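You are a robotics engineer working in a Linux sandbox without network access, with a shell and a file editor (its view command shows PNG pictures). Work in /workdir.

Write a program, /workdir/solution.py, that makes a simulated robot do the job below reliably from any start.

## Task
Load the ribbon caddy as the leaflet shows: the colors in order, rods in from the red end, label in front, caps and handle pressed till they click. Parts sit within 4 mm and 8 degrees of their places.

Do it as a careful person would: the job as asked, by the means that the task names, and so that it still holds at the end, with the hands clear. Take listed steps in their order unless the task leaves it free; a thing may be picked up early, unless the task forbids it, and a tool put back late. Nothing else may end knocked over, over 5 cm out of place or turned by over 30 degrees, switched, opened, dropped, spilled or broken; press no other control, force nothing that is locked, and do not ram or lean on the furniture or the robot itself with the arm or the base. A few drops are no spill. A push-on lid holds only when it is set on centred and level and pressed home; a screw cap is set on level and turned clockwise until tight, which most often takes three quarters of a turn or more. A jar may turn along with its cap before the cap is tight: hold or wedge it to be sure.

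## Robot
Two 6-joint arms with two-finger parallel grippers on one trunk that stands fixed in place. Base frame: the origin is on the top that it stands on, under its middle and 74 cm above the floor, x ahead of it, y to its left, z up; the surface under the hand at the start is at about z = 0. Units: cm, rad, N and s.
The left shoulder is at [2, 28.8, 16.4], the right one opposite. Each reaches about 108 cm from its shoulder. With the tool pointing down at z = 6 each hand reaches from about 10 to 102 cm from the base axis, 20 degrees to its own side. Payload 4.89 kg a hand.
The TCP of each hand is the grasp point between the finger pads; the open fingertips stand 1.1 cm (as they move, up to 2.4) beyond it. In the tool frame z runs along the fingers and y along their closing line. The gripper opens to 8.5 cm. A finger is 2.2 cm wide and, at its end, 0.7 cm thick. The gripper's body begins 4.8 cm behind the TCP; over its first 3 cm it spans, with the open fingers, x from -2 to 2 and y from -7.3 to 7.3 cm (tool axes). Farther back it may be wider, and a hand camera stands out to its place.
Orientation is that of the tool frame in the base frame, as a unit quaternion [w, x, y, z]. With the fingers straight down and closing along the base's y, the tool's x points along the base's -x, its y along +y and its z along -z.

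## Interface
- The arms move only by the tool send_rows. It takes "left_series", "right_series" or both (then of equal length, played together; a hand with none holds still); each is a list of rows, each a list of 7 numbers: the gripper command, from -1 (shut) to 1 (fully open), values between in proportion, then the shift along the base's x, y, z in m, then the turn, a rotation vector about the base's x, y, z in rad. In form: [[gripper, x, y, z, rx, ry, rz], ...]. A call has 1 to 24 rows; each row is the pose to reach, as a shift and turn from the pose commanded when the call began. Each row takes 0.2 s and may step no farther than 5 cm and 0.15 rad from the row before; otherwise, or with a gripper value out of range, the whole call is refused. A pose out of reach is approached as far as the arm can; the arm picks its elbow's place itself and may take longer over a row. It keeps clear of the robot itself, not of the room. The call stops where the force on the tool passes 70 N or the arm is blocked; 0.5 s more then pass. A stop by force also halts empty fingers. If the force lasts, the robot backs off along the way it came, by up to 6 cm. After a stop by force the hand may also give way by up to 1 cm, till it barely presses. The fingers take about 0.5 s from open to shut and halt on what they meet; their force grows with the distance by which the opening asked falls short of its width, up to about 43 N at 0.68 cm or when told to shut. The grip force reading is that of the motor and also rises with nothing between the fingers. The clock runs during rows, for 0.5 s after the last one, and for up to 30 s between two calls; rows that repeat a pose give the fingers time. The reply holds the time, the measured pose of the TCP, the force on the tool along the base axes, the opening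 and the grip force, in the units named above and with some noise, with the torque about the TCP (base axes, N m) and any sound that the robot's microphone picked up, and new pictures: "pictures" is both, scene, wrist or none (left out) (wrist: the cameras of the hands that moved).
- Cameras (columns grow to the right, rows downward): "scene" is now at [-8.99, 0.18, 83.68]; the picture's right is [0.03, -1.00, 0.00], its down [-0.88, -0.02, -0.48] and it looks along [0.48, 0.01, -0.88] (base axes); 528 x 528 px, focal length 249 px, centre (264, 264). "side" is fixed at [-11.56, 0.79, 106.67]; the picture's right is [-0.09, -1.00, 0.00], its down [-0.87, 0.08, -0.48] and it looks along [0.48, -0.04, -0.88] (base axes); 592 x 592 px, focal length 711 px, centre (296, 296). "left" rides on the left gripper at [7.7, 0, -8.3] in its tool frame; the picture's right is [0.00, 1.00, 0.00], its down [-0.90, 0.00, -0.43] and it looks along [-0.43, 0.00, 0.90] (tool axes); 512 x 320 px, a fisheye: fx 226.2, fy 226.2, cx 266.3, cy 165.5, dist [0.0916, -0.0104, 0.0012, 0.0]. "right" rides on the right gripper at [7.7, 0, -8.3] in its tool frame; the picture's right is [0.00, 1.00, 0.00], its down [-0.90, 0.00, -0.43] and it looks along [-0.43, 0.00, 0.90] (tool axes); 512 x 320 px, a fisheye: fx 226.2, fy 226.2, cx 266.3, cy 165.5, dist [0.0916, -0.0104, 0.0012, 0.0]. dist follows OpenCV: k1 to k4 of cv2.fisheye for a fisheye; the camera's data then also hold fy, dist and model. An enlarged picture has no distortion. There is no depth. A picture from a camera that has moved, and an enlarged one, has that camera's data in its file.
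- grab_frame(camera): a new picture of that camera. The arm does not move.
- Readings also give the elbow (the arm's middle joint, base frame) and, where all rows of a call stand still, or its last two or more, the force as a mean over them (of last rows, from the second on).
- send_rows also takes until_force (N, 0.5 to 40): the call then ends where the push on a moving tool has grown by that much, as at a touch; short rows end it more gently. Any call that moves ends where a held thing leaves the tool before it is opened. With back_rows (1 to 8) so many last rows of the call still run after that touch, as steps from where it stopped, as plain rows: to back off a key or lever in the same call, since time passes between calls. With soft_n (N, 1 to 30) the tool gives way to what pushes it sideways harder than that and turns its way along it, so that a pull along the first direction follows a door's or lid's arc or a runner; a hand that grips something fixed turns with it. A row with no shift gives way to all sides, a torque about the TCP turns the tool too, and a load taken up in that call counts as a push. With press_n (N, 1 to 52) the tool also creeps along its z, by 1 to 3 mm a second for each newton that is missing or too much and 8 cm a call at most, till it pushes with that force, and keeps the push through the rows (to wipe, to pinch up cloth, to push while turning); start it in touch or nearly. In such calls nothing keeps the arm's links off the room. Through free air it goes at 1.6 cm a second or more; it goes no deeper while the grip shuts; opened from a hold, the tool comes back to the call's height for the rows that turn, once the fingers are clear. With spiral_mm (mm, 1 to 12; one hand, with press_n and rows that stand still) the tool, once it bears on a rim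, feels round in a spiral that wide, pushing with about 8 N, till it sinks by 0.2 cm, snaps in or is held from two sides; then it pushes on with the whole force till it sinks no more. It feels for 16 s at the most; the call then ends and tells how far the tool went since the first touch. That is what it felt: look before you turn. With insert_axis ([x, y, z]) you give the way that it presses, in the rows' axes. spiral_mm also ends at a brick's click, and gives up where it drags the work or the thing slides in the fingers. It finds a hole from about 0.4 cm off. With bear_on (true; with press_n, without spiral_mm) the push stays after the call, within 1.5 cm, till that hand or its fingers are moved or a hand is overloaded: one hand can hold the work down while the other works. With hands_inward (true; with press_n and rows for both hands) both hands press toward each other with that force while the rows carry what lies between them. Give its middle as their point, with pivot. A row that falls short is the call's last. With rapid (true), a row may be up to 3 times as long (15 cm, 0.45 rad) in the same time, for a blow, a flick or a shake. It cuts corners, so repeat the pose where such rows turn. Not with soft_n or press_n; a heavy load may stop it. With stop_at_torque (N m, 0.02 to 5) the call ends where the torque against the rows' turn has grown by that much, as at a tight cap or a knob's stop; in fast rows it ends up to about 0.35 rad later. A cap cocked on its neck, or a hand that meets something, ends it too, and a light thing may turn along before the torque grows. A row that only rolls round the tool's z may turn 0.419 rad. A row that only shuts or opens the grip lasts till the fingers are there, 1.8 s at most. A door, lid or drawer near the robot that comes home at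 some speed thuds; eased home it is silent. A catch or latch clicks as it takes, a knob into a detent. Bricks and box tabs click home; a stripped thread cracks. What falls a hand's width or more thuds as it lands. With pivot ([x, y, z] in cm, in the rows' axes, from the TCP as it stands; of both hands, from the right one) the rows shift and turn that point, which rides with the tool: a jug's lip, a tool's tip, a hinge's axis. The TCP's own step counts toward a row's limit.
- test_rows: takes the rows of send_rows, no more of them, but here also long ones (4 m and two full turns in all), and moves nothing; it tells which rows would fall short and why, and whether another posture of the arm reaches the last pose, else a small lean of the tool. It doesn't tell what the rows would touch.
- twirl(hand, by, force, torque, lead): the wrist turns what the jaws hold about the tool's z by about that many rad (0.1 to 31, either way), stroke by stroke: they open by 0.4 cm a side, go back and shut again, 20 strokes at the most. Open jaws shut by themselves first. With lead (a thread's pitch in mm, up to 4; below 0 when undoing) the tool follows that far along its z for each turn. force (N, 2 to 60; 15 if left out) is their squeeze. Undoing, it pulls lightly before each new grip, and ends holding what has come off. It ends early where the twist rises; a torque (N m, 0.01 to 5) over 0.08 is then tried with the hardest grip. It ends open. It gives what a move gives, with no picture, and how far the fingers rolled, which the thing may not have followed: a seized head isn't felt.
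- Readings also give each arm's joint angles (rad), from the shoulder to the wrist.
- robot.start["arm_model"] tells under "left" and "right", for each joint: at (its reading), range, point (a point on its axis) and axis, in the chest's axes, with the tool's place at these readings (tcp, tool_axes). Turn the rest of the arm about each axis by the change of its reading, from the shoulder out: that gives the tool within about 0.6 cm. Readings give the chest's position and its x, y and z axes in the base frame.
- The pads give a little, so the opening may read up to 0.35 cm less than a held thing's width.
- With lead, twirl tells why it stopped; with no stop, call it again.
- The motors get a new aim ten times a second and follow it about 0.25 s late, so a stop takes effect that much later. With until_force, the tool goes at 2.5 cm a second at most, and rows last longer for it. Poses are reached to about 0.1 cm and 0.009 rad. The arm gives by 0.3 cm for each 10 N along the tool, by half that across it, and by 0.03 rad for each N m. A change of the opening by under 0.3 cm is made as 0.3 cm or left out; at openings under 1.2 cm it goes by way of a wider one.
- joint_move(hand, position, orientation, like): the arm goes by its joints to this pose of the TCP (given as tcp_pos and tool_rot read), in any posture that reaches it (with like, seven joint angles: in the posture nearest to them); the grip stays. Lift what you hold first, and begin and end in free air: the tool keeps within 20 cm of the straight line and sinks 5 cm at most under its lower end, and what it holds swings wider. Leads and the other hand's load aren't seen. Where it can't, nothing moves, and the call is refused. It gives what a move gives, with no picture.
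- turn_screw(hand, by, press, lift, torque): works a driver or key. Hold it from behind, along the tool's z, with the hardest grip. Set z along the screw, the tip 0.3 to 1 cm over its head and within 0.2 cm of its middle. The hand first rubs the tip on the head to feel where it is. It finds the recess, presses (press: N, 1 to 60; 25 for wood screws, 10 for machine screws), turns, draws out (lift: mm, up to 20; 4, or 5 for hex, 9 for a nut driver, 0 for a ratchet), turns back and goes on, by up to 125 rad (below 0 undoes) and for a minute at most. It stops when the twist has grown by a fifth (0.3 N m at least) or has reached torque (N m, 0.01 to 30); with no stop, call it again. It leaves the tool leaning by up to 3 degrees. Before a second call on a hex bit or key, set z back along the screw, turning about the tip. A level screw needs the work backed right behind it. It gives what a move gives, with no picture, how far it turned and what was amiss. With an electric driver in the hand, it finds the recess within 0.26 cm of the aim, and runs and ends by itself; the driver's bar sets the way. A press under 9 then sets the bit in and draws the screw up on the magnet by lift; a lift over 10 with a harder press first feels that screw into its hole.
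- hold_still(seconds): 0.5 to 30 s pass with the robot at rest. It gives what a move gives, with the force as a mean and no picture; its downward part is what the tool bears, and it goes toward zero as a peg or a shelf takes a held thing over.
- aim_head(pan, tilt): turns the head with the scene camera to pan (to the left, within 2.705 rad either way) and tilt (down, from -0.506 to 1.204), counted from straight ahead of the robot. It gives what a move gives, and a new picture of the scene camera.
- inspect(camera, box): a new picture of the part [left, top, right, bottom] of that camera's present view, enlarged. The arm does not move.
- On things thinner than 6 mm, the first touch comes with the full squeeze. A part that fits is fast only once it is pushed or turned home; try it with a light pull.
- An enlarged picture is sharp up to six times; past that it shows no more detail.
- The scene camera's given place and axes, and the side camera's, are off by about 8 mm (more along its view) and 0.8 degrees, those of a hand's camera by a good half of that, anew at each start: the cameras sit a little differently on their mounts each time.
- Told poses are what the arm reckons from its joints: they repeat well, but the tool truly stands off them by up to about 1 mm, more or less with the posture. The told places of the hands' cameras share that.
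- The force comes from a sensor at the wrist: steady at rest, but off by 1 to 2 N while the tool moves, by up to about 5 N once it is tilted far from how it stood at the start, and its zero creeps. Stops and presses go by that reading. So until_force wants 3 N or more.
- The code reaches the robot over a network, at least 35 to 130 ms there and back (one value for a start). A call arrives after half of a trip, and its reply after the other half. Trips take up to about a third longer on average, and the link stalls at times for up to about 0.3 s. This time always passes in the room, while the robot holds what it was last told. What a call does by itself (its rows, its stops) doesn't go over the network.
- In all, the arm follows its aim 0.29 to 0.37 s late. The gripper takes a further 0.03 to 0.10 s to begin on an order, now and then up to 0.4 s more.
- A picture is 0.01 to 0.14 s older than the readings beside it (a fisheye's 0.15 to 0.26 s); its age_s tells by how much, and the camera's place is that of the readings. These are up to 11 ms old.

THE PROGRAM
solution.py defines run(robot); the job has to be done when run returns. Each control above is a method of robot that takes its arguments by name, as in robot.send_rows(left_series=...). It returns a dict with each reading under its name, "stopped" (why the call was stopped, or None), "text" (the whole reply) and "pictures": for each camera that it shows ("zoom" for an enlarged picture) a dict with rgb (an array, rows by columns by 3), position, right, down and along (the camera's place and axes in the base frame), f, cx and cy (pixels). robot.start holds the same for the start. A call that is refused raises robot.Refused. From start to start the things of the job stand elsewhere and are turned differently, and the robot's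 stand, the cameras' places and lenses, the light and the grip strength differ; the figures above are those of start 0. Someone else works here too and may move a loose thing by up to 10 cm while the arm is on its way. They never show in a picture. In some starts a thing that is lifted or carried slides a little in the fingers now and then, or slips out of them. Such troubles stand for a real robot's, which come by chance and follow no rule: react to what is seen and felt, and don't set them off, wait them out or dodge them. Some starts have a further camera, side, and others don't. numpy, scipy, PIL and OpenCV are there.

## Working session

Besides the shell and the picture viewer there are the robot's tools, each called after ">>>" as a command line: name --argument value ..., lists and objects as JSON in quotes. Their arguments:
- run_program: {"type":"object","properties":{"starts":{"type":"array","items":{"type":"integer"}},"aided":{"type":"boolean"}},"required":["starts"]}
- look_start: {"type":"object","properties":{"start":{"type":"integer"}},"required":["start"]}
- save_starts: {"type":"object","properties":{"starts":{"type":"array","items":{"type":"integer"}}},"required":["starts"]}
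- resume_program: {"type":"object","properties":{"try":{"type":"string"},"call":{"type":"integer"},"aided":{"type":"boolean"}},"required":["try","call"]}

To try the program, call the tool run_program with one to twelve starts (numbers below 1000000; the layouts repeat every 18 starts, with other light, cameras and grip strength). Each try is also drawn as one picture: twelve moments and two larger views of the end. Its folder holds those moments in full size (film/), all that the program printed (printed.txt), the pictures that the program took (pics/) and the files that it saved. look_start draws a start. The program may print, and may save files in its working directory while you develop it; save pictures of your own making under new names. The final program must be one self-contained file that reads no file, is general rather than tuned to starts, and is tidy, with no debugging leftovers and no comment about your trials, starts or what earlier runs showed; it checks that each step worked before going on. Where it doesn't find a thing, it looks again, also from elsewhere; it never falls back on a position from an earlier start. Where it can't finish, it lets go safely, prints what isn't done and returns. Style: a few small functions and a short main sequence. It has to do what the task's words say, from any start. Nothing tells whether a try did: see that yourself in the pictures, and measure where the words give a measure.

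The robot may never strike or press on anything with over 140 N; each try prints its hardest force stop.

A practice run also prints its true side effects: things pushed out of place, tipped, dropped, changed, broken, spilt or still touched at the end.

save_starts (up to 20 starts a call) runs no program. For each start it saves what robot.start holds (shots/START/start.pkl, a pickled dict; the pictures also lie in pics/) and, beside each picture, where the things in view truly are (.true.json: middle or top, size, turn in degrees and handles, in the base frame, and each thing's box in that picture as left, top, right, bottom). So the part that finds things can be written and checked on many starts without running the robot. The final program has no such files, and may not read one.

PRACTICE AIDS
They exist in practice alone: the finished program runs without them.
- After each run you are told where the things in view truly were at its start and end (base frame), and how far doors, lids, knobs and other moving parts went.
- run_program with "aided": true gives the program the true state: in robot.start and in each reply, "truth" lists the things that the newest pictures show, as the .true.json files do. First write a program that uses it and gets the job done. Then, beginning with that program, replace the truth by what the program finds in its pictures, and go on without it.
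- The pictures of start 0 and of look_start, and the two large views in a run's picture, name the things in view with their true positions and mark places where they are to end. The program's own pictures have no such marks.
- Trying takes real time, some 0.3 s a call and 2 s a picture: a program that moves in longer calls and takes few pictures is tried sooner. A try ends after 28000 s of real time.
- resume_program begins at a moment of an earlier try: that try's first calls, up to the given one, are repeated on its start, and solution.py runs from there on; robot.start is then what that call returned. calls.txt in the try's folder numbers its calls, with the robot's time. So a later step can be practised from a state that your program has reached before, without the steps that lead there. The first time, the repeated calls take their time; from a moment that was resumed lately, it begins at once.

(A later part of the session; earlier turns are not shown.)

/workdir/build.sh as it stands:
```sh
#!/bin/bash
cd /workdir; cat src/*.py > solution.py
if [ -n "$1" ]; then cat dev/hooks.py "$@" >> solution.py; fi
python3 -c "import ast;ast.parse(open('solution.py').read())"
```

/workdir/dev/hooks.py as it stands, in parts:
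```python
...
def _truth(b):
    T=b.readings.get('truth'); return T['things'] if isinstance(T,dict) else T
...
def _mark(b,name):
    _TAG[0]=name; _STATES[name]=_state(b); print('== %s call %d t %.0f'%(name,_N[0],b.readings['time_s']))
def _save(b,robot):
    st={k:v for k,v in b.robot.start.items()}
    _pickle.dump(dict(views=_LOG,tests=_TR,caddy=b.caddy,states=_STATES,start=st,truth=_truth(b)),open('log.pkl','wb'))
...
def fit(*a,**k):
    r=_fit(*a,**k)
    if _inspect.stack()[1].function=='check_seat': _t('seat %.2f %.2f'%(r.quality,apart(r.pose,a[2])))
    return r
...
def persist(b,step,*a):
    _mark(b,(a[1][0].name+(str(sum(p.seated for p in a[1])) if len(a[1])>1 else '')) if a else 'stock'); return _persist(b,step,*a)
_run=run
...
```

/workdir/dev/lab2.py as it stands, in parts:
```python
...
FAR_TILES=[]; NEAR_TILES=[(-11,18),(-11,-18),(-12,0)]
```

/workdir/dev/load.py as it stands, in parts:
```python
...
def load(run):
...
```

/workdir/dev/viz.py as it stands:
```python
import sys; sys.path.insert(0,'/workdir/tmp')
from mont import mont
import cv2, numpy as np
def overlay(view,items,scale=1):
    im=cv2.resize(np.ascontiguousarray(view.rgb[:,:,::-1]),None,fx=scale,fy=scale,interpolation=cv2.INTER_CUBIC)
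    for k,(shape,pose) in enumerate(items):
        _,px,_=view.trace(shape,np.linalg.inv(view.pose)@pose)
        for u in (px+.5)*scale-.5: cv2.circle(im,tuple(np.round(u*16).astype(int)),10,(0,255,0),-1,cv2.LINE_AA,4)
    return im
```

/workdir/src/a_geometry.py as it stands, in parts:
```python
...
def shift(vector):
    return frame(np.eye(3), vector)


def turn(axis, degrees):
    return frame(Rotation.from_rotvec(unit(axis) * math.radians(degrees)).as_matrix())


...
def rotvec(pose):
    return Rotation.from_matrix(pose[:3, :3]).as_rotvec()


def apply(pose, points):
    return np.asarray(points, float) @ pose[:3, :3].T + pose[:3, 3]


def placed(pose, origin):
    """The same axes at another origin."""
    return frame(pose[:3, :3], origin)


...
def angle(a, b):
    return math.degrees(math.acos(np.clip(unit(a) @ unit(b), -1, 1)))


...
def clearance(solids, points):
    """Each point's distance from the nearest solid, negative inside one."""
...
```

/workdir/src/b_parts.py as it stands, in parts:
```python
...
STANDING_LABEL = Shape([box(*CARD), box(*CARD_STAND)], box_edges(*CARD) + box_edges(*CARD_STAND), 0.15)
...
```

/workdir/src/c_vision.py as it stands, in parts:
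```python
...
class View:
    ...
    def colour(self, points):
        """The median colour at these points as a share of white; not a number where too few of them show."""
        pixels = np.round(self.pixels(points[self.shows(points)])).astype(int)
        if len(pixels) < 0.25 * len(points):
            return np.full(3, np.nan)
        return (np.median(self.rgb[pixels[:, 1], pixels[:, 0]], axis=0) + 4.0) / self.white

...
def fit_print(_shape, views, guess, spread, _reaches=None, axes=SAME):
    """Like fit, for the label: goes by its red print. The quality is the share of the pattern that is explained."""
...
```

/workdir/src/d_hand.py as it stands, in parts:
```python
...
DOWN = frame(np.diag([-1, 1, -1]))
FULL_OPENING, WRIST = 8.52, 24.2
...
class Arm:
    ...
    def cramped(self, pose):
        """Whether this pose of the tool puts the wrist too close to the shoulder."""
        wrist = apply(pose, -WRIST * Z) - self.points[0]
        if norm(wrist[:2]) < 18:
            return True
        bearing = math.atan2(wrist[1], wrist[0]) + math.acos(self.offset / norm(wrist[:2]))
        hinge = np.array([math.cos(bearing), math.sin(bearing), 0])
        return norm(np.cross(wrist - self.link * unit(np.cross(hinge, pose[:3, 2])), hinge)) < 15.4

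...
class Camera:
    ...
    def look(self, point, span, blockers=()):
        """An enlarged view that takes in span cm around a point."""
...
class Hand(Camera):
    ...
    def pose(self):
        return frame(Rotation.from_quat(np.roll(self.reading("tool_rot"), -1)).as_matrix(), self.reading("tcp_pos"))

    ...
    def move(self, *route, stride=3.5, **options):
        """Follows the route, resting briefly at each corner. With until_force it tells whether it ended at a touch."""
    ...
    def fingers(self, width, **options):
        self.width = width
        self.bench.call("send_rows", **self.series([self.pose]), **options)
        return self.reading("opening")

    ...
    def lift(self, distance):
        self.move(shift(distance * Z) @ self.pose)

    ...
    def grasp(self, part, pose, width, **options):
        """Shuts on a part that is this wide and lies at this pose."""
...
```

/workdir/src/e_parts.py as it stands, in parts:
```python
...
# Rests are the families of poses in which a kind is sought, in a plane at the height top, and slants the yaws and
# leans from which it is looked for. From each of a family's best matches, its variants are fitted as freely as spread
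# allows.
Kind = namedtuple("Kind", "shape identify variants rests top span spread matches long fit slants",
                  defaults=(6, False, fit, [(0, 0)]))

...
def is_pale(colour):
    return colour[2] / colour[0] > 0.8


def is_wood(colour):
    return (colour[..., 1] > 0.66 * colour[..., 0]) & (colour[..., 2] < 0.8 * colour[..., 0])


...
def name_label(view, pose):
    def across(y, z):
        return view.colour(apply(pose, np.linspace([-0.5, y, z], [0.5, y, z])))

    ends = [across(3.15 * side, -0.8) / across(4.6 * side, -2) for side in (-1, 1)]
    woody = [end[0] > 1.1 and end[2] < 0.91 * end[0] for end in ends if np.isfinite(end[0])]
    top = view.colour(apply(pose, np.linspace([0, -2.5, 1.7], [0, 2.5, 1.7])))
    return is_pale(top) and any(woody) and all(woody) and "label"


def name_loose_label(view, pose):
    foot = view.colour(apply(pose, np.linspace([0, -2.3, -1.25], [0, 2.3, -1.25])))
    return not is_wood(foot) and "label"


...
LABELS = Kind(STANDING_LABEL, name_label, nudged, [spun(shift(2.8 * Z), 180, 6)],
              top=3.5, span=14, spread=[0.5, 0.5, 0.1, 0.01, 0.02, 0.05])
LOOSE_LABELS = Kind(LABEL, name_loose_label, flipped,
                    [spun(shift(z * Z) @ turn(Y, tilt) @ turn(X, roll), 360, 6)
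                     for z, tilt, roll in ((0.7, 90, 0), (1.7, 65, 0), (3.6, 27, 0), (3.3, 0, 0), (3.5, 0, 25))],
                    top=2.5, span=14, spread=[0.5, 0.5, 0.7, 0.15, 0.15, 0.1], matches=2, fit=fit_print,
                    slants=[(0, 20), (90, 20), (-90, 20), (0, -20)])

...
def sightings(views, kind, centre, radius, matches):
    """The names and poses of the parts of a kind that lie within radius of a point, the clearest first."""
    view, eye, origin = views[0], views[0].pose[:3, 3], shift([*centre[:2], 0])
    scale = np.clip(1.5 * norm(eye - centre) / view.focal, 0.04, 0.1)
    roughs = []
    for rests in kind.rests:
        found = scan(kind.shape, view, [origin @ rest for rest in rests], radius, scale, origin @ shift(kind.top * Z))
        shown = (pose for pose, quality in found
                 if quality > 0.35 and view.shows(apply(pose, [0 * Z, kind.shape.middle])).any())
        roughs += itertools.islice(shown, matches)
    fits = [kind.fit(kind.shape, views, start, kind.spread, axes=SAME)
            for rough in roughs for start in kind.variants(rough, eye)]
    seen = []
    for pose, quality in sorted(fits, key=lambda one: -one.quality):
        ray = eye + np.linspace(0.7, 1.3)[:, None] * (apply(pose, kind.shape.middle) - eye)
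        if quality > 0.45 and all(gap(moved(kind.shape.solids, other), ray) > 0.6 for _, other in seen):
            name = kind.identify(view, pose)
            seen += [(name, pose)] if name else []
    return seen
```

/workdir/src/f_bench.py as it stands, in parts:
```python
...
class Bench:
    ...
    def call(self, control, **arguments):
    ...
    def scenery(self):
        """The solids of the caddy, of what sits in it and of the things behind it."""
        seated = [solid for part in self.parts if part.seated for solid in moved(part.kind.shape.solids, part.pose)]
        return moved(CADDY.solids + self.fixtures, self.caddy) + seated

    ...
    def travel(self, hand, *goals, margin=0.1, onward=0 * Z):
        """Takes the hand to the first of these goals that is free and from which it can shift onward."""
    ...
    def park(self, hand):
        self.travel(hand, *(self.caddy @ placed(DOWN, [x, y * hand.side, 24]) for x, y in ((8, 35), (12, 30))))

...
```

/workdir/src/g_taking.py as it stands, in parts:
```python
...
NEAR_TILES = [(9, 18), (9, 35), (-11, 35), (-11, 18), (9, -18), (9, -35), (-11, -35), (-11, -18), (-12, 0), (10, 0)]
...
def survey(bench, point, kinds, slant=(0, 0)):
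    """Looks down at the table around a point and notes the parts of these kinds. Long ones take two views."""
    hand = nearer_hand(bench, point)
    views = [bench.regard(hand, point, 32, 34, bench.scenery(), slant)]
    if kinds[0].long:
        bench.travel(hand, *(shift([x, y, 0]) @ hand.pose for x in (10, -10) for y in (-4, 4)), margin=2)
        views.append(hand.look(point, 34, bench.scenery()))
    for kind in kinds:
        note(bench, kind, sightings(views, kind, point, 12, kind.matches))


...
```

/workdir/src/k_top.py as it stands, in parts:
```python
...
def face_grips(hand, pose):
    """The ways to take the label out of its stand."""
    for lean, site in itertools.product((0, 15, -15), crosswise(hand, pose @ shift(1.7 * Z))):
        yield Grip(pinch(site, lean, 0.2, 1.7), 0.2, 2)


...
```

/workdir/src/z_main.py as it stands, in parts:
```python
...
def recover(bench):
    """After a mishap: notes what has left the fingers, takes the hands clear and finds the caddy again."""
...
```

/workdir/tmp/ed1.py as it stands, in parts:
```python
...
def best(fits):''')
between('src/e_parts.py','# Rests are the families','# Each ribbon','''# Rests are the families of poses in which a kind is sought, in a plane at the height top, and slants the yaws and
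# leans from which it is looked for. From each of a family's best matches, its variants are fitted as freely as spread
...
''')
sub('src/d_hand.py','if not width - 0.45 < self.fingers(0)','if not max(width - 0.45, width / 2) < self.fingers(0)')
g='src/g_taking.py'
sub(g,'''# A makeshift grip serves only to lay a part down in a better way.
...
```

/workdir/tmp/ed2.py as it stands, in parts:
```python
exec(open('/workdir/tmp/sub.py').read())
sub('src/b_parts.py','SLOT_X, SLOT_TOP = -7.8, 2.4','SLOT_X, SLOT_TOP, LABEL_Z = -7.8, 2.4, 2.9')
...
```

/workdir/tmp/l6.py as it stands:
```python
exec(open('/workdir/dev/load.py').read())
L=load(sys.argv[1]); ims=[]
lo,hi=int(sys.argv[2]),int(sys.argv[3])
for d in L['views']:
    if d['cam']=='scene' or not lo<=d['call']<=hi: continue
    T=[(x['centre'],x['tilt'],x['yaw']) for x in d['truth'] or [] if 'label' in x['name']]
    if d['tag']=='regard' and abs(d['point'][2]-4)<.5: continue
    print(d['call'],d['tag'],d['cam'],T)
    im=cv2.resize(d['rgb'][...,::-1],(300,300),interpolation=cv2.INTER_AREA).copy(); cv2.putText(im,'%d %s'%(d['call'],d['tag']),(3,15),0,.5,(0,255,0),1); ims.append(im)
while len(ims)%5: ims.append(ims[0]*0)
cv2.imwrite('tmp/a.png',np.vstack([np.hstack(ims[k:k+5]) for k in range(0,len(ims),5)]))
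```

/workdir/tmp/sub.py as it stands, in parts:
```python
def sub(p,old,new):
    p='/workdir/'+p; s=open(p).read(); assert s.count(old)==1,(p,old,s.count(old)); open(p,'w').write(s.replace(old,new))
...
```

View /workdir/runs/057_start406/film.png

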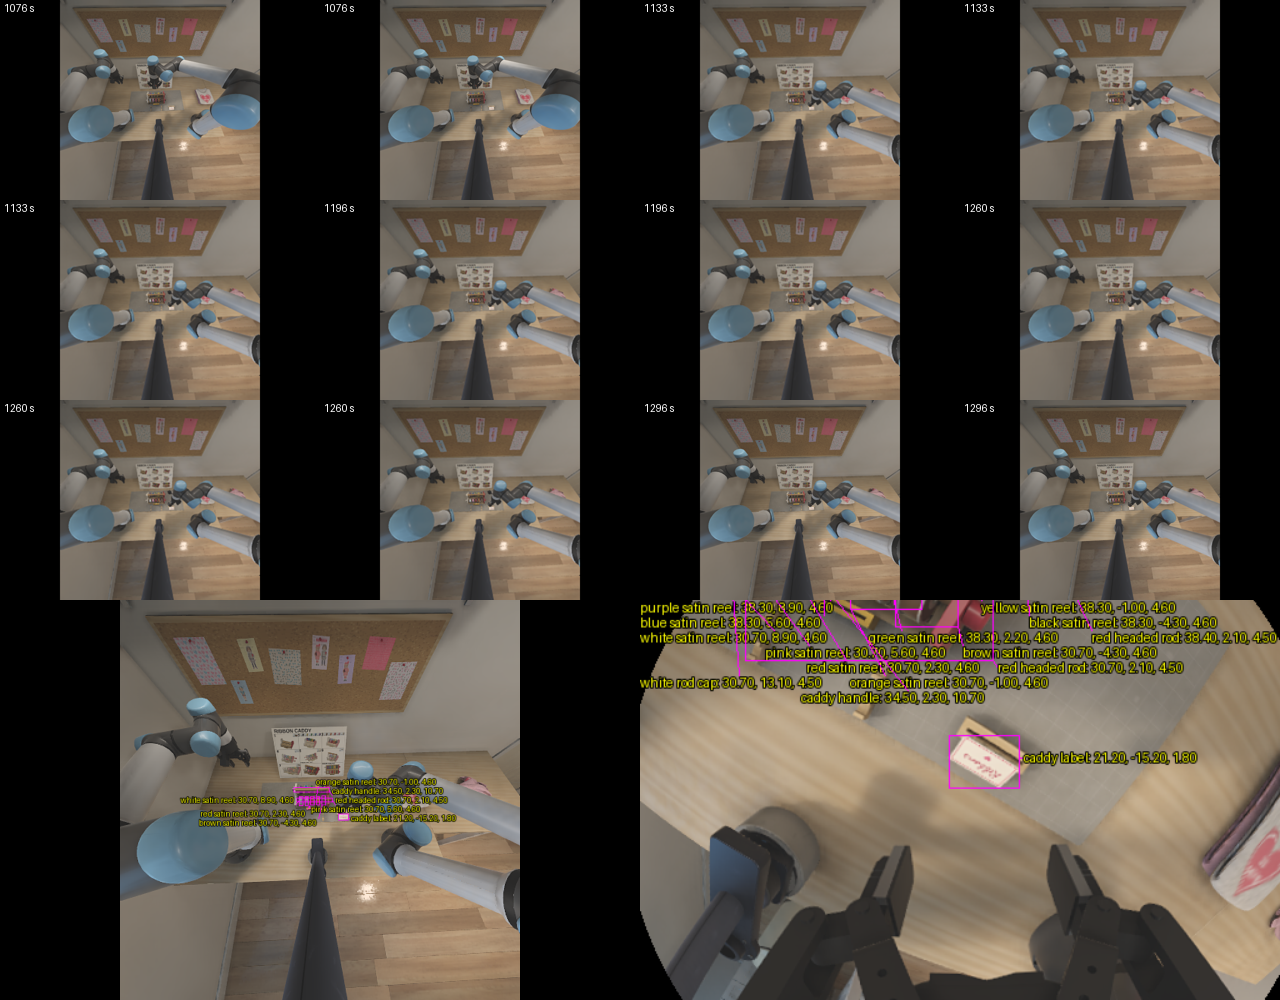

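```bash
cd /workdir && python3 - <<'EOF'
exec(open('/workdir/tmp/sub.py').read())
d='src/d_hand.py'
sub(d,'''        """Whether this pose of the tool puts the wrist too close to the shoulder."""
        wrist = apply(pose, -WRIST * Z) - self.points[0]
        if norm(wrist[:2]) < 18:
''','''        """Whether this pose of the tool puts the wrist too close to the shoulder, or winds it by near half a turn."""
        wrist = apply(pose, -WRIST * Z) - self.points[0]
        if norm(wrist[:2]) < 18 or norm(rotvec(pose @ DOWN)) > 2.9:
''')
EOF
cat > dev/lab3.py <<'EOF'

# the label is let fall several times after the job is done
def _lab(b):
    b.head.look(apply(b.caddy,[-8,-8,2]),50)
    return [(apply(inv(b.caddy),t['centre']).round(1).tolist(),t['tilt'],t['yaw']) for t in _truth(b) if 'label' in t['name']]
def _drop(b,spot,yaw,lean,roll):
    h=b.right; b.park(b.left); L=b.label; L.seated=False; seat=L.pose; h.width=2
    g=next(face_grips(h,seat)).pose
    L.pose=None; b.travel(h,shift(5*Z)@g); h.move(g); h.grasp(L,seat,0.2); h.lift(5)
    b.travel(h,b.caddy@shift(spot)@turn(Z,yaw)@turn(Y,lean)@turn(X,roll)@inv(b.caddy)@placed(seat,b.caddy[:3,3])@inv(h.grip),margin=-1)
    h.fingers(4); b.call('hold_still',seconds=1)
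_print2=print
def print(*a,**k):
    if 'file' in k or not ('thud' in str(a) or 'it sank' in str(a)): _print2(*a,**k)
def run(robot):
    global FAR_TILES,NEAR_TILES
    rng=np.random.default_rng(int(1e4*abs(sum(robot.start['pictures']['scene']['position']))))
    try:
        _run(robot); b=_B[0]; FAR_TILES=[]; NEAR_TILES=[(-11,18),(-11,-18),(-12,0)]
        print('job',_lab(b),b.clicks)
        for k in range(2):
            u=rng.uniform(-1,1,6)
            d=([-10+2*u[0],-8+10*u[1],9+3*u[2]],10*u[3] if k==0 else 60*u[3],8*u[4] if k==0 else 25*u[4],5*u[5])
            try: _drop(b,*d)
            except Trouble as e: print('drop failed',e)
            recover(b); n=_N[0]; print('trial',_lab(b))
            persist(b,seat_one,seat_label,[b.label]); b.park(b.right); print('  result',_lab(b),_N[0]-n)
    except Trouble as e: print('GAVE UP',e,_lab(b))
    finally: _mark(_B[0],'end'); _save(_B[0],robot)
EOF
./build.sh dev/lab2.py; awk 'length>120' src/*.py
```

```text
(no output)
```

>>> resume_program --try "050_start406" --call 662 --aided true

```text
start 406: the program ran to its end; ended at 1875 s after 317 calls; force stops 0; side effects: none; picture: runs/058_start406/film.png
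truly, at the start (base frame, cm): purple satin reel middle [35.8, -15.3, 1.7], turned -110.0 degrees; blue satin reel middle [31.6, 20.7, 1.7], turned -56.0 degrees; green satin reel middle [27.1, -28.2, 1.7], turned 32.0 degrees; yellow satin reel middle [39.6, 23.5, 1.7], turned 90.0 degrees; black satin reel middle [44.9, -16.4, 1.7], turned -9.0 degrees; white satin reel middle [31.0, 36.3, 1.3], turned 82.0 degrees; pink satin reel middle [48.1, -24.4, 1.4], turned 125.0 degrees; red satin reel middle [41.8, 34.9, 1.6], turned 7.0 degrees; orange satin reel middle [16.5, -16.0, 1.3], turned 120.0 degrees; brown satin reel middle [18.0, 31.1, 1.6], turned -49.0 degrees; red headed rod middle [23.6, 2.1, 2.4], turned -180.0 degrees; red headed rod middle [20.0, 2.1, 2.4], turned -180.0 degrees; caddy label middle [23.0, -15.2, 2.8], turned -90.0 degrees; white rod cap middle [23.6, 15.9, 1.6], turned -91.0 degrees; white rod cap middle [23.0, 21.8, 1.6], turned -90.0 degrees; caddy handle middle [44.7, 2.3, 1.5], turned -90.0 degrees
truly, at the end (base frame, cm): purple satin reel middle [38.4, 8.9, 4.6], turned -180.0 degrees; blue satin reel middle [38.4, 5.6, 4.6], turned 0.0 degrees; green satin reel middle [38.4, 2.3, 4.6], turned 0.0 degrees; yellow satin reel middle [38.4, -1.0, 4.6], turned 0.0 degrees; black satin reel middle [38.5, -4.3, 4.6], turned 0.0 degrees; white satin reel middle [30.8, 8.8, 4.6], turned 0.0 degrees; pink satin reel middle [30.8, 5.5, 4.6], turned -180.0 degrees; red satin reel middle [30.8, 2.2, 4.6], turned 0.0 degrees; orange satin reel middle [30.8, -1.1, 4.6], turned -180.0 degrees; brown satin reel middle [30.9, -4.3, 4.6], turned -180.0 degrees; red headed rod middle [38.5, 2.1, 4.5], turned -180.0 degrees; red headed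 rod middle [30.8, 2.0, 4.5], turned -180.0 degrees; caddy label middle [26.5, 1.4, 4.1], turned 90.0 degrees; white rod cap middle [38.4, 13.1, 4.5], turned -180.0 degrees; white rod cap middle [30.7, 13.1, 4.5], turned -180.0 degrees; caddy handle middle [34.6, 2.3, 10.7], turned 90.0 degrees
 [633] trial None [([-13.3, -17.5, 1.7], 121, -90.0)]
label [682]   [682] stopped stopped in row 3 (left hand): it sank and bears again, or is held from two sides; the commanded pose is now the measured one
label [691]   result [([-7.6, 0.0, 2.8], 0, 90.0)] 59
label [714] trial ([-8, -1, 9], 0, 0, 0) [([-8.2, -0.8, 4.0], 0, 90.0)]
label [729] Trying again: there is no free way to grip the label.
label [762] Trying again: there is no free way to grip the label.
label [828] Trying again: the right hand missed the label.
label [863] Trying again: the label is not clear from close by.
label [903] Trying again: the right hand missed the label.
label [939] Trying again: the label is not clear from close by.
label [949] GAVE UP a step failed six times [([-8.1, -0.8, 4.0], 0, 90.0)]
```

```bash
cd /workdir && cut -c1-150 runs/058_start406/trace.txt | grep -v "caddy 0\.\|stopped" | head -40; export OMP_NUM_THREADS=1 OPENBLAS_NUM_THREADS=1; python3 tmp/l6.py 058_start406 714 830; cat > tmp/l5.py <<'EOF'
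exec(open('/workdir/dev/load.py').read())
L=load(sys.argv[1])
for d in L['views']:
  if d['call'] in map(int,sys.argv[2:]):
    v=d['view']; print(d['call'],d['tag'])
    def f(*a,**k):
        r=fit_print(*a,**k)
        if r.quality>.15: print('   ',a[2][:3,3].round(2),round(angle(a[2][:3,2],Z)),'->',r.pose[:3,3].round(2),round(angle(r.pose[:3,2],Z)),round(r.quality,2))
        return r
    far=d['tag']=='regard'
    for K in (LABELS,LOOSE_LABELS._replace(fit=f)): print('  ',[(p[:3,3].round(2),round(angle(p[:3,2],Z))) for n,p in sightings([v],K,d['point'],12 if far else 1.7,K.matches if far else 1)])
EOF
```

```text
[633] trial None [([-13.3, -17.5, 1.7], 121, -90.0)]
[633] == label call 633 t 1076
[648] push right take left -0.04 F [ 0.6  0.7 -0.5]
[649] shut right 5.59 27.6 [-0.4, -0.4, 2.4] 3.20
[653] push right put_down left 4.13 F [ 1.2  0.2 -0.4]
[663] push right take left 0.31 F [2.  0.6 0.4]
[664] shut right 5.59 27.9 [1.1, 0.6, 6.5] 2.84
[670] load right moved [-0.13 -0.02 -0.2 ] [ 1.01  0.91 -0.35] at [-0.17 -0.02  1.76]
[673] push left pass_on left -0.02 F [-1.5  0.9 -1.2]
[674] shut left 0.18 21.6 [-2.5, -0.6, 0.7] 14.07
[687] push left feel_label left 0.81 F [-1.2  0.9  0. ]
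[691]   result [([-7.6, 0.0, 2.8], 0, 90.0)] 59
[697] shut right 0.18 21.9 [2.6, -0.4, 12.0] 5.79
[703] shut right 0.0 22.7 [0.7, 0.8, -1.4] 11.97
[714] trial ([-8, -1, 9], 0, 0, 0) [([-8.2, -0.8, 4.0], 0, 90.0)]
[714] == label call 714 t 1228
[729] Trying again: there is no free way to grip the label.
[762] Trying again: there is no free way to grip the label.
[824] push right take left -0.01 F [ 0.7  0.1 -0.3]
[826] shut right 0.0 22.7 [0.9, 0.4, 0.0] 5.38
[828] Trying again: the right hand missed the label.
[863] Trying again: the label is not clear from close by.
[899] push right take left -0.01 F [0.5 0.6 0. ]
[901] shut right 0.0 22.3 [0.7, 0.6, -0.2] 5.39
[903] Trying again: the right hand missed the label.
[939] Trying again: the label is not clear from close by.
[949] GAVE UP a step failed six times [([-8.1, -0.8, 4.0], 0, 90.0)]
[949] == end call 949 t 1874
722 regard right [([26.5, 1.4, 4.1], 0, 90.0)]
725 regard right [([26.5, 1.4, 4.1], 0, 90.0)]
729 regard right [([26.5, 1.4, 4.1], 0, 90.0)]
746 regard right [([26.5, 1.4, 4.1], 0, 90.0)]
749 regard right [([26.5, 1.4, 4.1], 0, 90.0)]
753 regard right [([26.5, 1.4, 4.1], 0, 90.0)]
756 regard right [([26.5, 1.4, 4.1], 0, 90.0)]
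759 regard right [([26.5, 1.4, 4.1], 0, 90.0)]
762 regard right [([26.5, 1.4, 4.1], 0, 90.0)]
779 regard right [([26.5, 1.4, 4.1], 0, 90.0)]
782 regard right [([26.5, 1.4, 4.1], 0, 90.0)]
786 regard right [([26.5, 1.4, 4.1], 0, 90.0)]
789 regard right [([26.5, 1.4, 4.1], 0, 90.0)]
792 regard right [([26.5, 1.4, 4.1], 0, 90.0)]
795 regard right [([26.5, 1.4, 4.1], 0, 90.0)]
800 regard right [([26.5, 1.4, 4.1], 0, 90.0)]
803 regard right [([26.5, 1.4, 4.1], 0, 90.0)]
806 regard left [([26.5, 1.4, 4.1], 0, 90.0)]
809 regard left [([26.5, 1.4, 4.1], 0, 90.0)]
812 regard left [([26.5, 1.4, 4.1], 0, 90.0)]
815 regard left [([26.5, 1.4, 4.1], 0, 90.0)]
818 regard right [([26.5, 1.4, 4.1], 0, 90.0)]
821 examine right [([26.5, 1.4, 4.1], 0, 90.0)]
```

View /workdir/tmp/a.png

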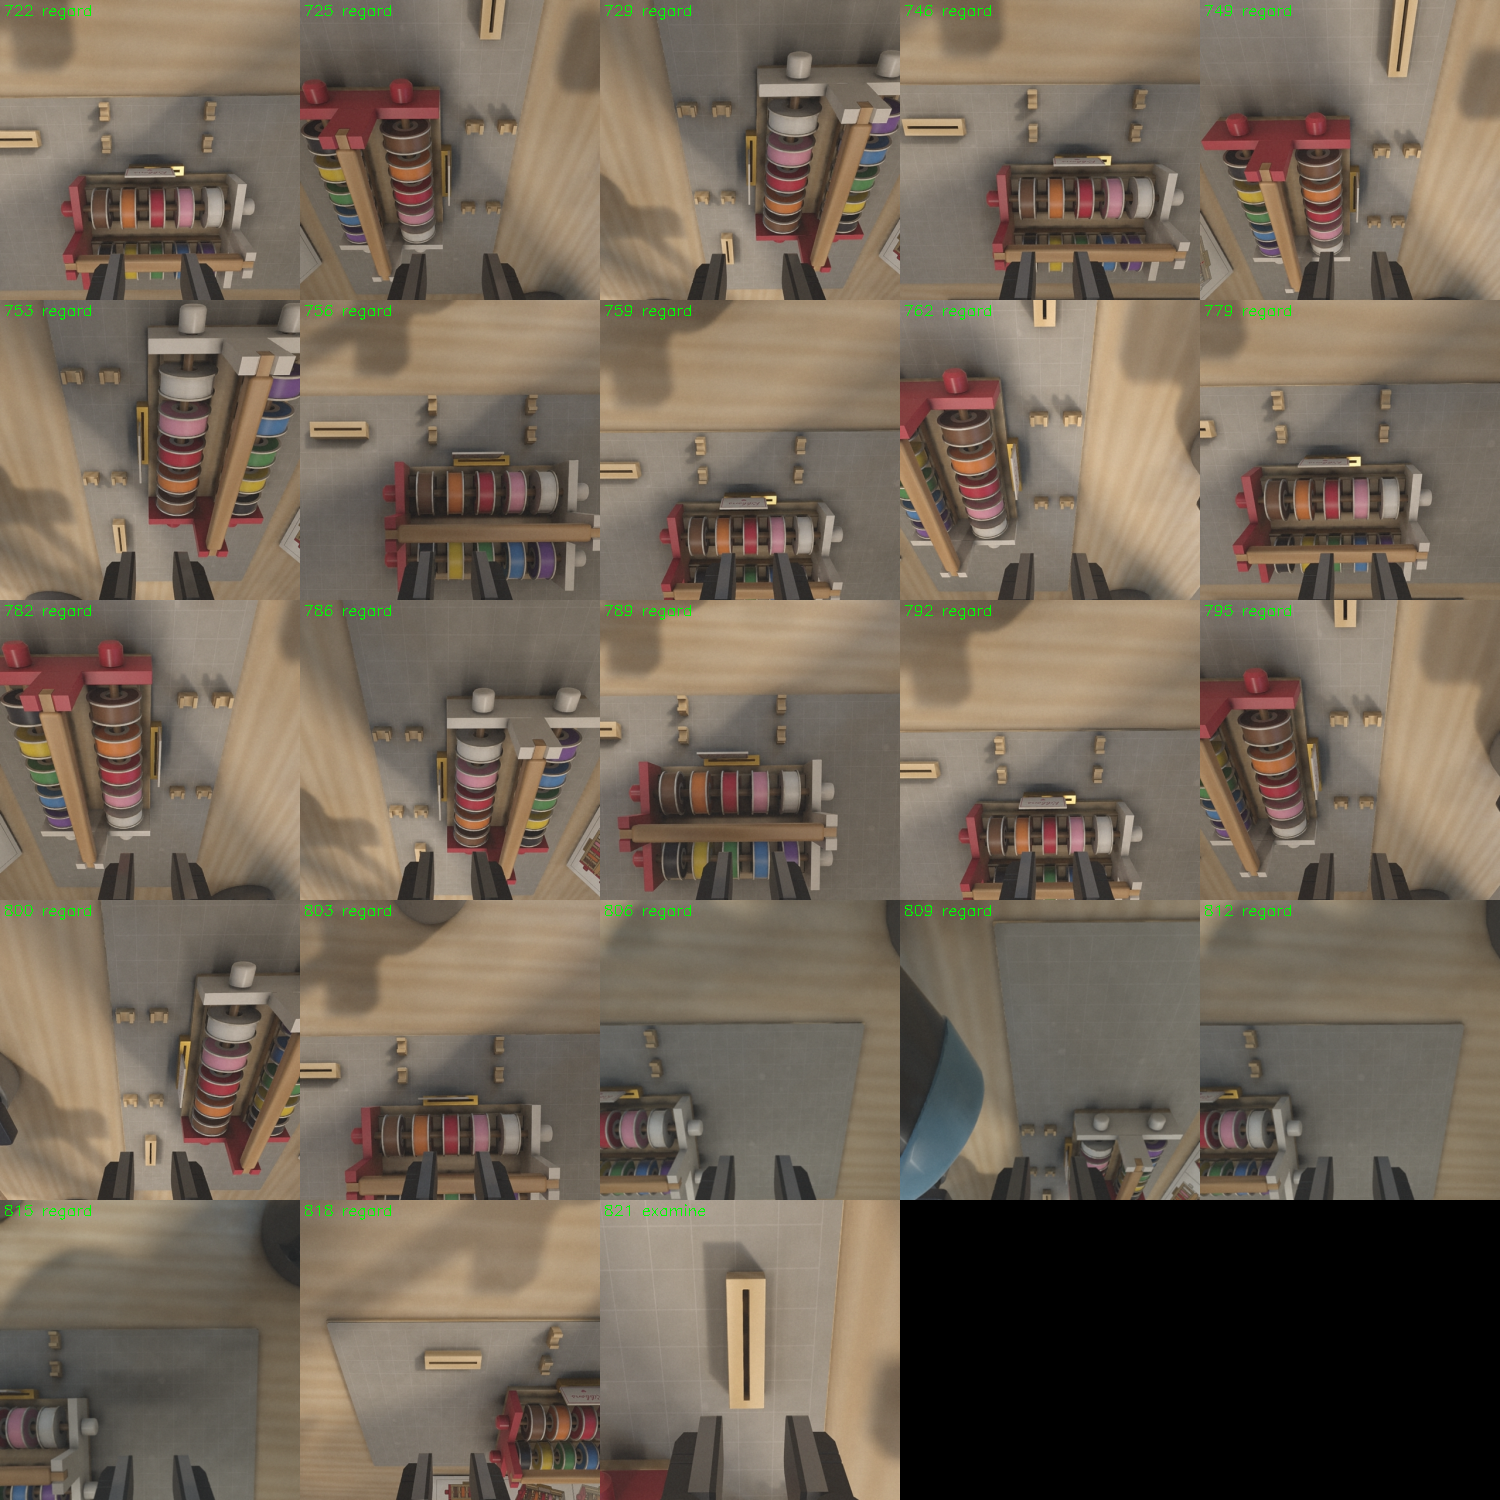

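```bash
cd /workdir && export OMP_NUM_THREADS=1 OPENBLAS_NUM_THREADS=1; nproc; cat > tmp/l8.py <<'EOF'
exec(open('/workdir/dev/load.py').read())
from multiprocessing import Pool
def job(run):
    try: L=load(run)
    except Exception as e: return []
    out=[]; S=L['states']
    lab=[s['parts'][-1][0] for s in S.values() if s['parts'][-1][0] is not None and abs(s['parts'][-1][0][2,3]-2.8)<.4 and not s['parts'][-1][2]]
    if not lab and '406' not in run: return []
    c=lab[0][:3,3] if lab else np.array([23,-15.2,2.8])
    for d in L['views']:
        if d['cam']=='scene' or d['tag'] not in('regard','examine'): continue
        if d['tag']=='regard' and (norm((d['point']-c)[:2])>13 or abs(d['point'][2]-2)>.3): continue
        if d['tag']=='examine' and (d['step']!='label' or norm((d['point']-c)[:2])>3): continue
        v=d['view']
        for n,p in sightings([v],LABELS,c*(1,1,0)+2*Z,1.7,2):
            top=v.colour(apply(p, np.linspace([0, -2.5, 1.7], [0, 2.5, 1.7])))
            f=math.copysign(.1,apply(inv(p),v.pose[:3,3])[0])
            foot=v.colour(apply(p, np.linspace([f, -2.3, -.6], [f, 2.3, -.6])))
            out.append('%s %d %s %s top %s foot %s q %.2f'%(run,d['call'],d['step'],d['tag'],top.round(2),foot.round(2),fit(STANDING_LABEL,[v],p,[.01]*6).quality))
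    return out
runs=['050_start%d'%k for k in range(400,412)]+['048_start%d'%k for k in range(300,311)]+['058_start406','054_start406','056_start406']
with Pool(4) as P:
    for o in P.map(job,runs): print('\n'.join(o))
EOF
python3 tmp/l8.py | cut -c1-120
```

```text
1
050_start400 64 stock regard top [1.15 1.14 1.15] foot [0.52 0.54 0.56] q 0.81
050_start400 619 label examine top [1.02 1.02 1.03] foot [0.79 0.77 0.78] q 0.86
050_start401 64 stock regard top [1.07 1.07 1.07] foot [0.54 0.55 0.57] q 0.61
050_start401 577 label examine top [0.91 0.91 0.91] foot [0.49 0.47 0.45] q 0.82
050_start402 64 stock regard top [1.05 1.05 1.05] foot [0.59 0.61 0.62] q 0.68
050_start402 649 label examine top [0.89 0.9  0.9 ] foot [0.77 0.78 0.77] q 0.84
050_start403 64 stock regard top [1.05 1.05 1.06] foot [0.61 0.6  0.62] q 0.68
050_start403 575 label examine top [0.91 0.92 0.93] foot [0.64 0.61 0.59] q 0.78
050_start404 64 stock regard top [0.93 0.94 0.95] foot [0.42 0.42 0.43] q 0.83
050_start404 605 label examine top [1.   1.01 1.01] foot [0.51 0.49 0.48] q 0.87
050_start405 64 stock regard top [1.02 1.01 0.99] foot [0.54 0.54 0.54] q 0.80
050_start405 615 label examine top [0.92 0.92 0.91] foot [0.46 0.44 0.42] q 0.84
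050_start405 640 label regard top [0.93 0.91 0.9 ] foot [0.59 0.58 0.58] q 0.77
050_start405 643 label examine top [0.97 0.97 0.96] foot [0.98 0.98 0.98] q 0.86
050_start406 64 stock regard top [1.27 1.26 1.25] foot [0.82 0.77 0.72] q 0.87
050_start406 640 label examine top [1.16 1.15 1.13] foot [0.68 0.66 0.64] q 0.79
050_start406 665 label regard top [0.7  0.68 0.66] foot [1.21 1.1  0.93] q 0.55
050_start406 671 label examine top [0.29 0.27 0.27] foot [0.46 0.4  0.35] q 0.46
050_start406 763 label examine top [0.3  0.27 0.26] foot [0.44 0.39 0.34] q 0.52
050_start407 64 stock regard top [1.07 1.07 1.07] foot [0.49 0.51 0.52] q 0.71
050_start407 505 cap1 regard top [0.82 0.82 0.83] foot [0.54 0.51 0.49] q 0.85
050_start407 508 cap1 regard top [0.96 0.95 0.94] foot [0.46 0.48 0.51] q 0.79
050_start407 642 label examine top [1.01 1.01 1.01] foot [0.6  0.58 0.59] q 0.75
050_start408 64 stock regard top [0.99 0.99 0.99] foot [0.54 0.56 0.59] q 0.80
050_start408 646 label examine top [0.9  0.9  0.91] foot [0.92 0.92 0.94] q 0.87
050_start409 64 stock regard top [1.04 1.04 1.03] foot [0.5  0.5  0.49] q 0.71
050_start409 707 label examine top [0.94 0.95 0.94] foot [0.55 0.54 0.54] q 0.79
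050_start410 64 stock regard top [1.03 1.02 1.01] foot [0.44 0.46 0.49] q 0.82
050_start410 591 label examine top [0.94 0.94 0.94] foot [0.42 0.44 0.46] q 0.82
050_start411 64 stock regard top [1.08 1.08 1.08] foot [0.43 0.45 0.47] q 0.75
050_start411 273 orange reel regard top [0.98 0.97 0.96] foot [0.47 0.46 0.51] q 0.75
050_start411 622 label examine top [0.93 0.93 0.93] foot [0.82 0.82 0.82] q 0.86
048_start300 64 stock regard top [0.91 0.92 0.92] foot [0.45 0.47 0.52] q 0.73
048_start300 586 label examine top [0.96 0.97 0.98] foot [0.68 0.69 0.7 ] q 0.85
048_start301 64 stock regard top [1.14 1.14 1.14] foot [0.59 0.6  0.61] q 0.71
048_start301 600 label examine top [1.02 1.01 1.01] foot [0.96 0.96 0.96] q 0.87
048_start302 64 stock regard top [1.1  1.11 1.11] foot [0.61 0.63 0.66] q 0.82
048_start302 638 label examine top [0.9  0.91 0.91] foot [0.84 0.84 0.85] q 0.86
048_start303 64 stock regard top [0.96 0.96 0.96] foot [0.45 0.47 0.48] q 0.78
048_start303 308 orange reel regard top [1.12 1.12 1.12] foot [0.54 0.55 0.58] q 0.79
048_start303 651 label examine top [0.94 0.94 0.95] foot [0.72 0.71 0.7 ] q 0.86
048_start304 64 stock regard top [1.05 1.05 1.05] foot [0.52 0.54 0.59] q 0.75
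048_start304 477 cap0 regard top [0.67 0.7  0.75] foot [0.48 0.47 0.44] q 0.66
048_start304 703 label examine top [0.85 0.85 0.87] foot [0.59 0.56 0.54] q 0.78
048_start305 64 stock regard top [1.09 1.11 1.11] foot [0.48 0.5  0.51] q 0.81
048_start305 477 cap0 regard top [0.76 0.78 0.79] foot [0.49 0.47 0.44] q 0.82
048_start305 480 cap0 regard top [1.01 1.03 1.04] foot [0.46 0.48 0.5 ] q 0.80
048_start305 710 handle regard top [1.18 1.2  1.2 ] foot [0.64 0.66 0.69] q 0.80
048_start305 789 label examine top [0.92 0.93 0.93] foot [0.69 0.69 0.69] q 0.87
048_start306 64 stock regard top [1.08 1.08 1.07] foot [0.49 0.52 0.53] q 0.79
048_start306 652 label examine top [0.85 0.84 0.82] foot [0.28 0.28 0.29] q 0.85
048_start307 64 stock regard top [0.95 0.96 0.97] foot [0.41 0.41 0.43] q 0.74
048_start307 582 label examine top [0.83 0.83 0.83] foot [0.5  0.49 0.5 ] q 0.84
048_start308 64 stock regard top [1.03 1.05 1.05] foot [0.5  0.52 0.54] q 0.73
048_start308 600 label examine top [0.94 0.95 0.95] foot [0.62 0.62 0.62] q 0.86
048_start309 64 stock regard top [1.   1.01 1.01] foot [0.44 0.46 0.5 ] q 0.67
048_start309 651 label examine top [0.93 0.93 0.93] foot [0.49 0.5  0.51] q 0.81
048_start310 64 stock regard top [1.05 1.04 1.03] foot [0.47 0.48 0.49] q 0.82
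048_start310 680 label examine top [1.02 1.02 1.01] foot [0.83 0.82 0.81] q 0.87
058_start406 821 label examine top [0.34 0.31 0.29] foot [0.32 0.28 0.24] q 0.55
058_start406 846 label regard top [1.12 1.05 0.94] foot [1.15 1.07 0.93] q 0.64
058_start406 852 label regard top [0.88 0.88 0.86] foot [0.58 0.49 0.36] q 0.49
058_start406 860 label regard top [1.25 1.16 1.01] foot [1.26 1.17 1.02] q 0.66
058_start406 881 label regard top [0.83 0.79 0.71] foot [1.24 1.16 1.  ] q 0.47
058_start406 893 label regard top [0.92 0.91 0.9 ] foot [0.55 0.46 0.33] q 0.49
058_start406 896 label examine top [0.33 0.29 0.27] foot [0.31 0.26 0.21] q 0.54
058_start406 921 label regard top [1.23 1.16 1.02] foot [1.26 1.18 1.04] q 0.58
058_start406 930 label regard top [1.15 1.07 0.94] foot [1.13 1.05 0.89] q 0.46
058_start406 930 label regard top [1.12 1.03 0.89] foot [1.1  1.   0.82] q 0.51
058_start406 936 label regard top [0.77 0.73 0.66] foot [1.21 1.13 0.99] q 0.46
054_start406 641 label examine top [0.32 0.29 0.29] foot [0.34 0.29 0.25] q 0.46
054_start406 836 label regard top [0.89 0.87 0.86] foot [0.6  0.51 0.39] q 0.49
054_start406 844 label regard top [1.17 1.09 0.97] foot [1.17 1.08 0.94] q 0.59
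054_start406 866 label regard top [0.8  0.75 0.67] foot [1.19 1.11 0.97] q 0.46
054_start406 872 label regard top [0.86 0.81 0.74] foot [1.27 1.18 1.02] q 0.46
054_start406 878 label regard top [0.89 0.88 0.86] foot [0.56 0.47 0.36] q 0.49
054_start406 881 label regard top [1.24 1.15 0.99] foot [1.21 1.11 0.91] q 0.53
054_start406 885 label regard top [0.59 0.56 0.51] foot [1.15 1.05 0.88] q 0.46
054_start406 888 label regard top [1.16 1.08 0.93] foot [0.62 0.53 0.41] q 0.56
```

```bash
cd /workdir && python3 - <<'EOF'
exec(open('/workdir/tmp/sub.py').read())
e='src/e_parts.py'
sub(e,'''    return is_pale(top) and any(woody) and all(woody) and "label"
''','''    free = clearance(view.blockers, pose[:3, 3]) > 1
    return top[2] > max(0.6, 0.93 * top[0]) and free and any(woody) and all(woody) and "label"
''')
sub(e,'''# leans from which it is looked for. From each of a family's best matches, its variants are fitted as freely as spread
# allows.
Kind = namedtuple("Kind", "shape identify variants rests top span spread matches long fit slants",
                  defaults=(6, False, fit, [(0, 0)]))''','''# leans from which it is looked for. From each of a family's best matches, its variants are fitted as freely as spread
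# allows; a fit counts from the least quality on.
Kind = namedtuple("Kind", "shape identify variants rests top span spread matches long least fit slants",
                  defaults=(6, False, 0.45, fit, [(0, 0)]))''')
sub(e,'spread=[0.5, 0.5, 0.1, 0.01, 0.02, 0.05])','spread=[0.5, 0.5, 0.1, 0.01, 0.02, 0.05], least=0.52)')
sub(e,'if quality > 0.45 and all(gap','if quality > kind.least and all(gap')
sub(e,'slants=[(0, 20), (90, 20), (-90, 20), (0, -20)])','slants=[(0, 20), (40, 33), (90, 20), (0, 0)])')
sub('src/g_taking.py','point, 32, 34, bench.scenery(), slant)]','point, 32 - slant[1] / 3, 34, bench.scenery(), slant)]')
sub(e,'''    return not is_wood(foot) and "label"''','''    return not (is_wood(foot) and pose[2, 2] > 0.97) and "label"''')
EOF
export OMP_NUM_THREADS=1 OPENBLAS_NUM_THREADS=1; python3 tmp/l5.py 058_start406 722 729 759 762 792 818
```

```text
722 regard
   []
    [26.81  1.31  3.3 ] 0 -> [26.67  1.38  3.77] 2 0.27
   []
729 regard
   []
    [26.81  4.61  3.6 ] 27 -> [26.7   4.94  6.54] 36 0.16
   []
759 regard
   []
   []
762 regard
   []
   []
792 regard
   []
   []
818 regard
   []
   []
```

```bash
cd /workdir && ./build.sh && awk 'length>120' solution.py; rm -rf tmp/src_059; cp -r src tmp/src_059; cat >> dev/hooks.py <<'EOF'
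_print3=print
def print(*a,**k):
    if 'file' in k or 'it sank' not in str(a): _print3(*a,**k)
EOF
./build.sh dev/full.py
```

```text
(no output)
```

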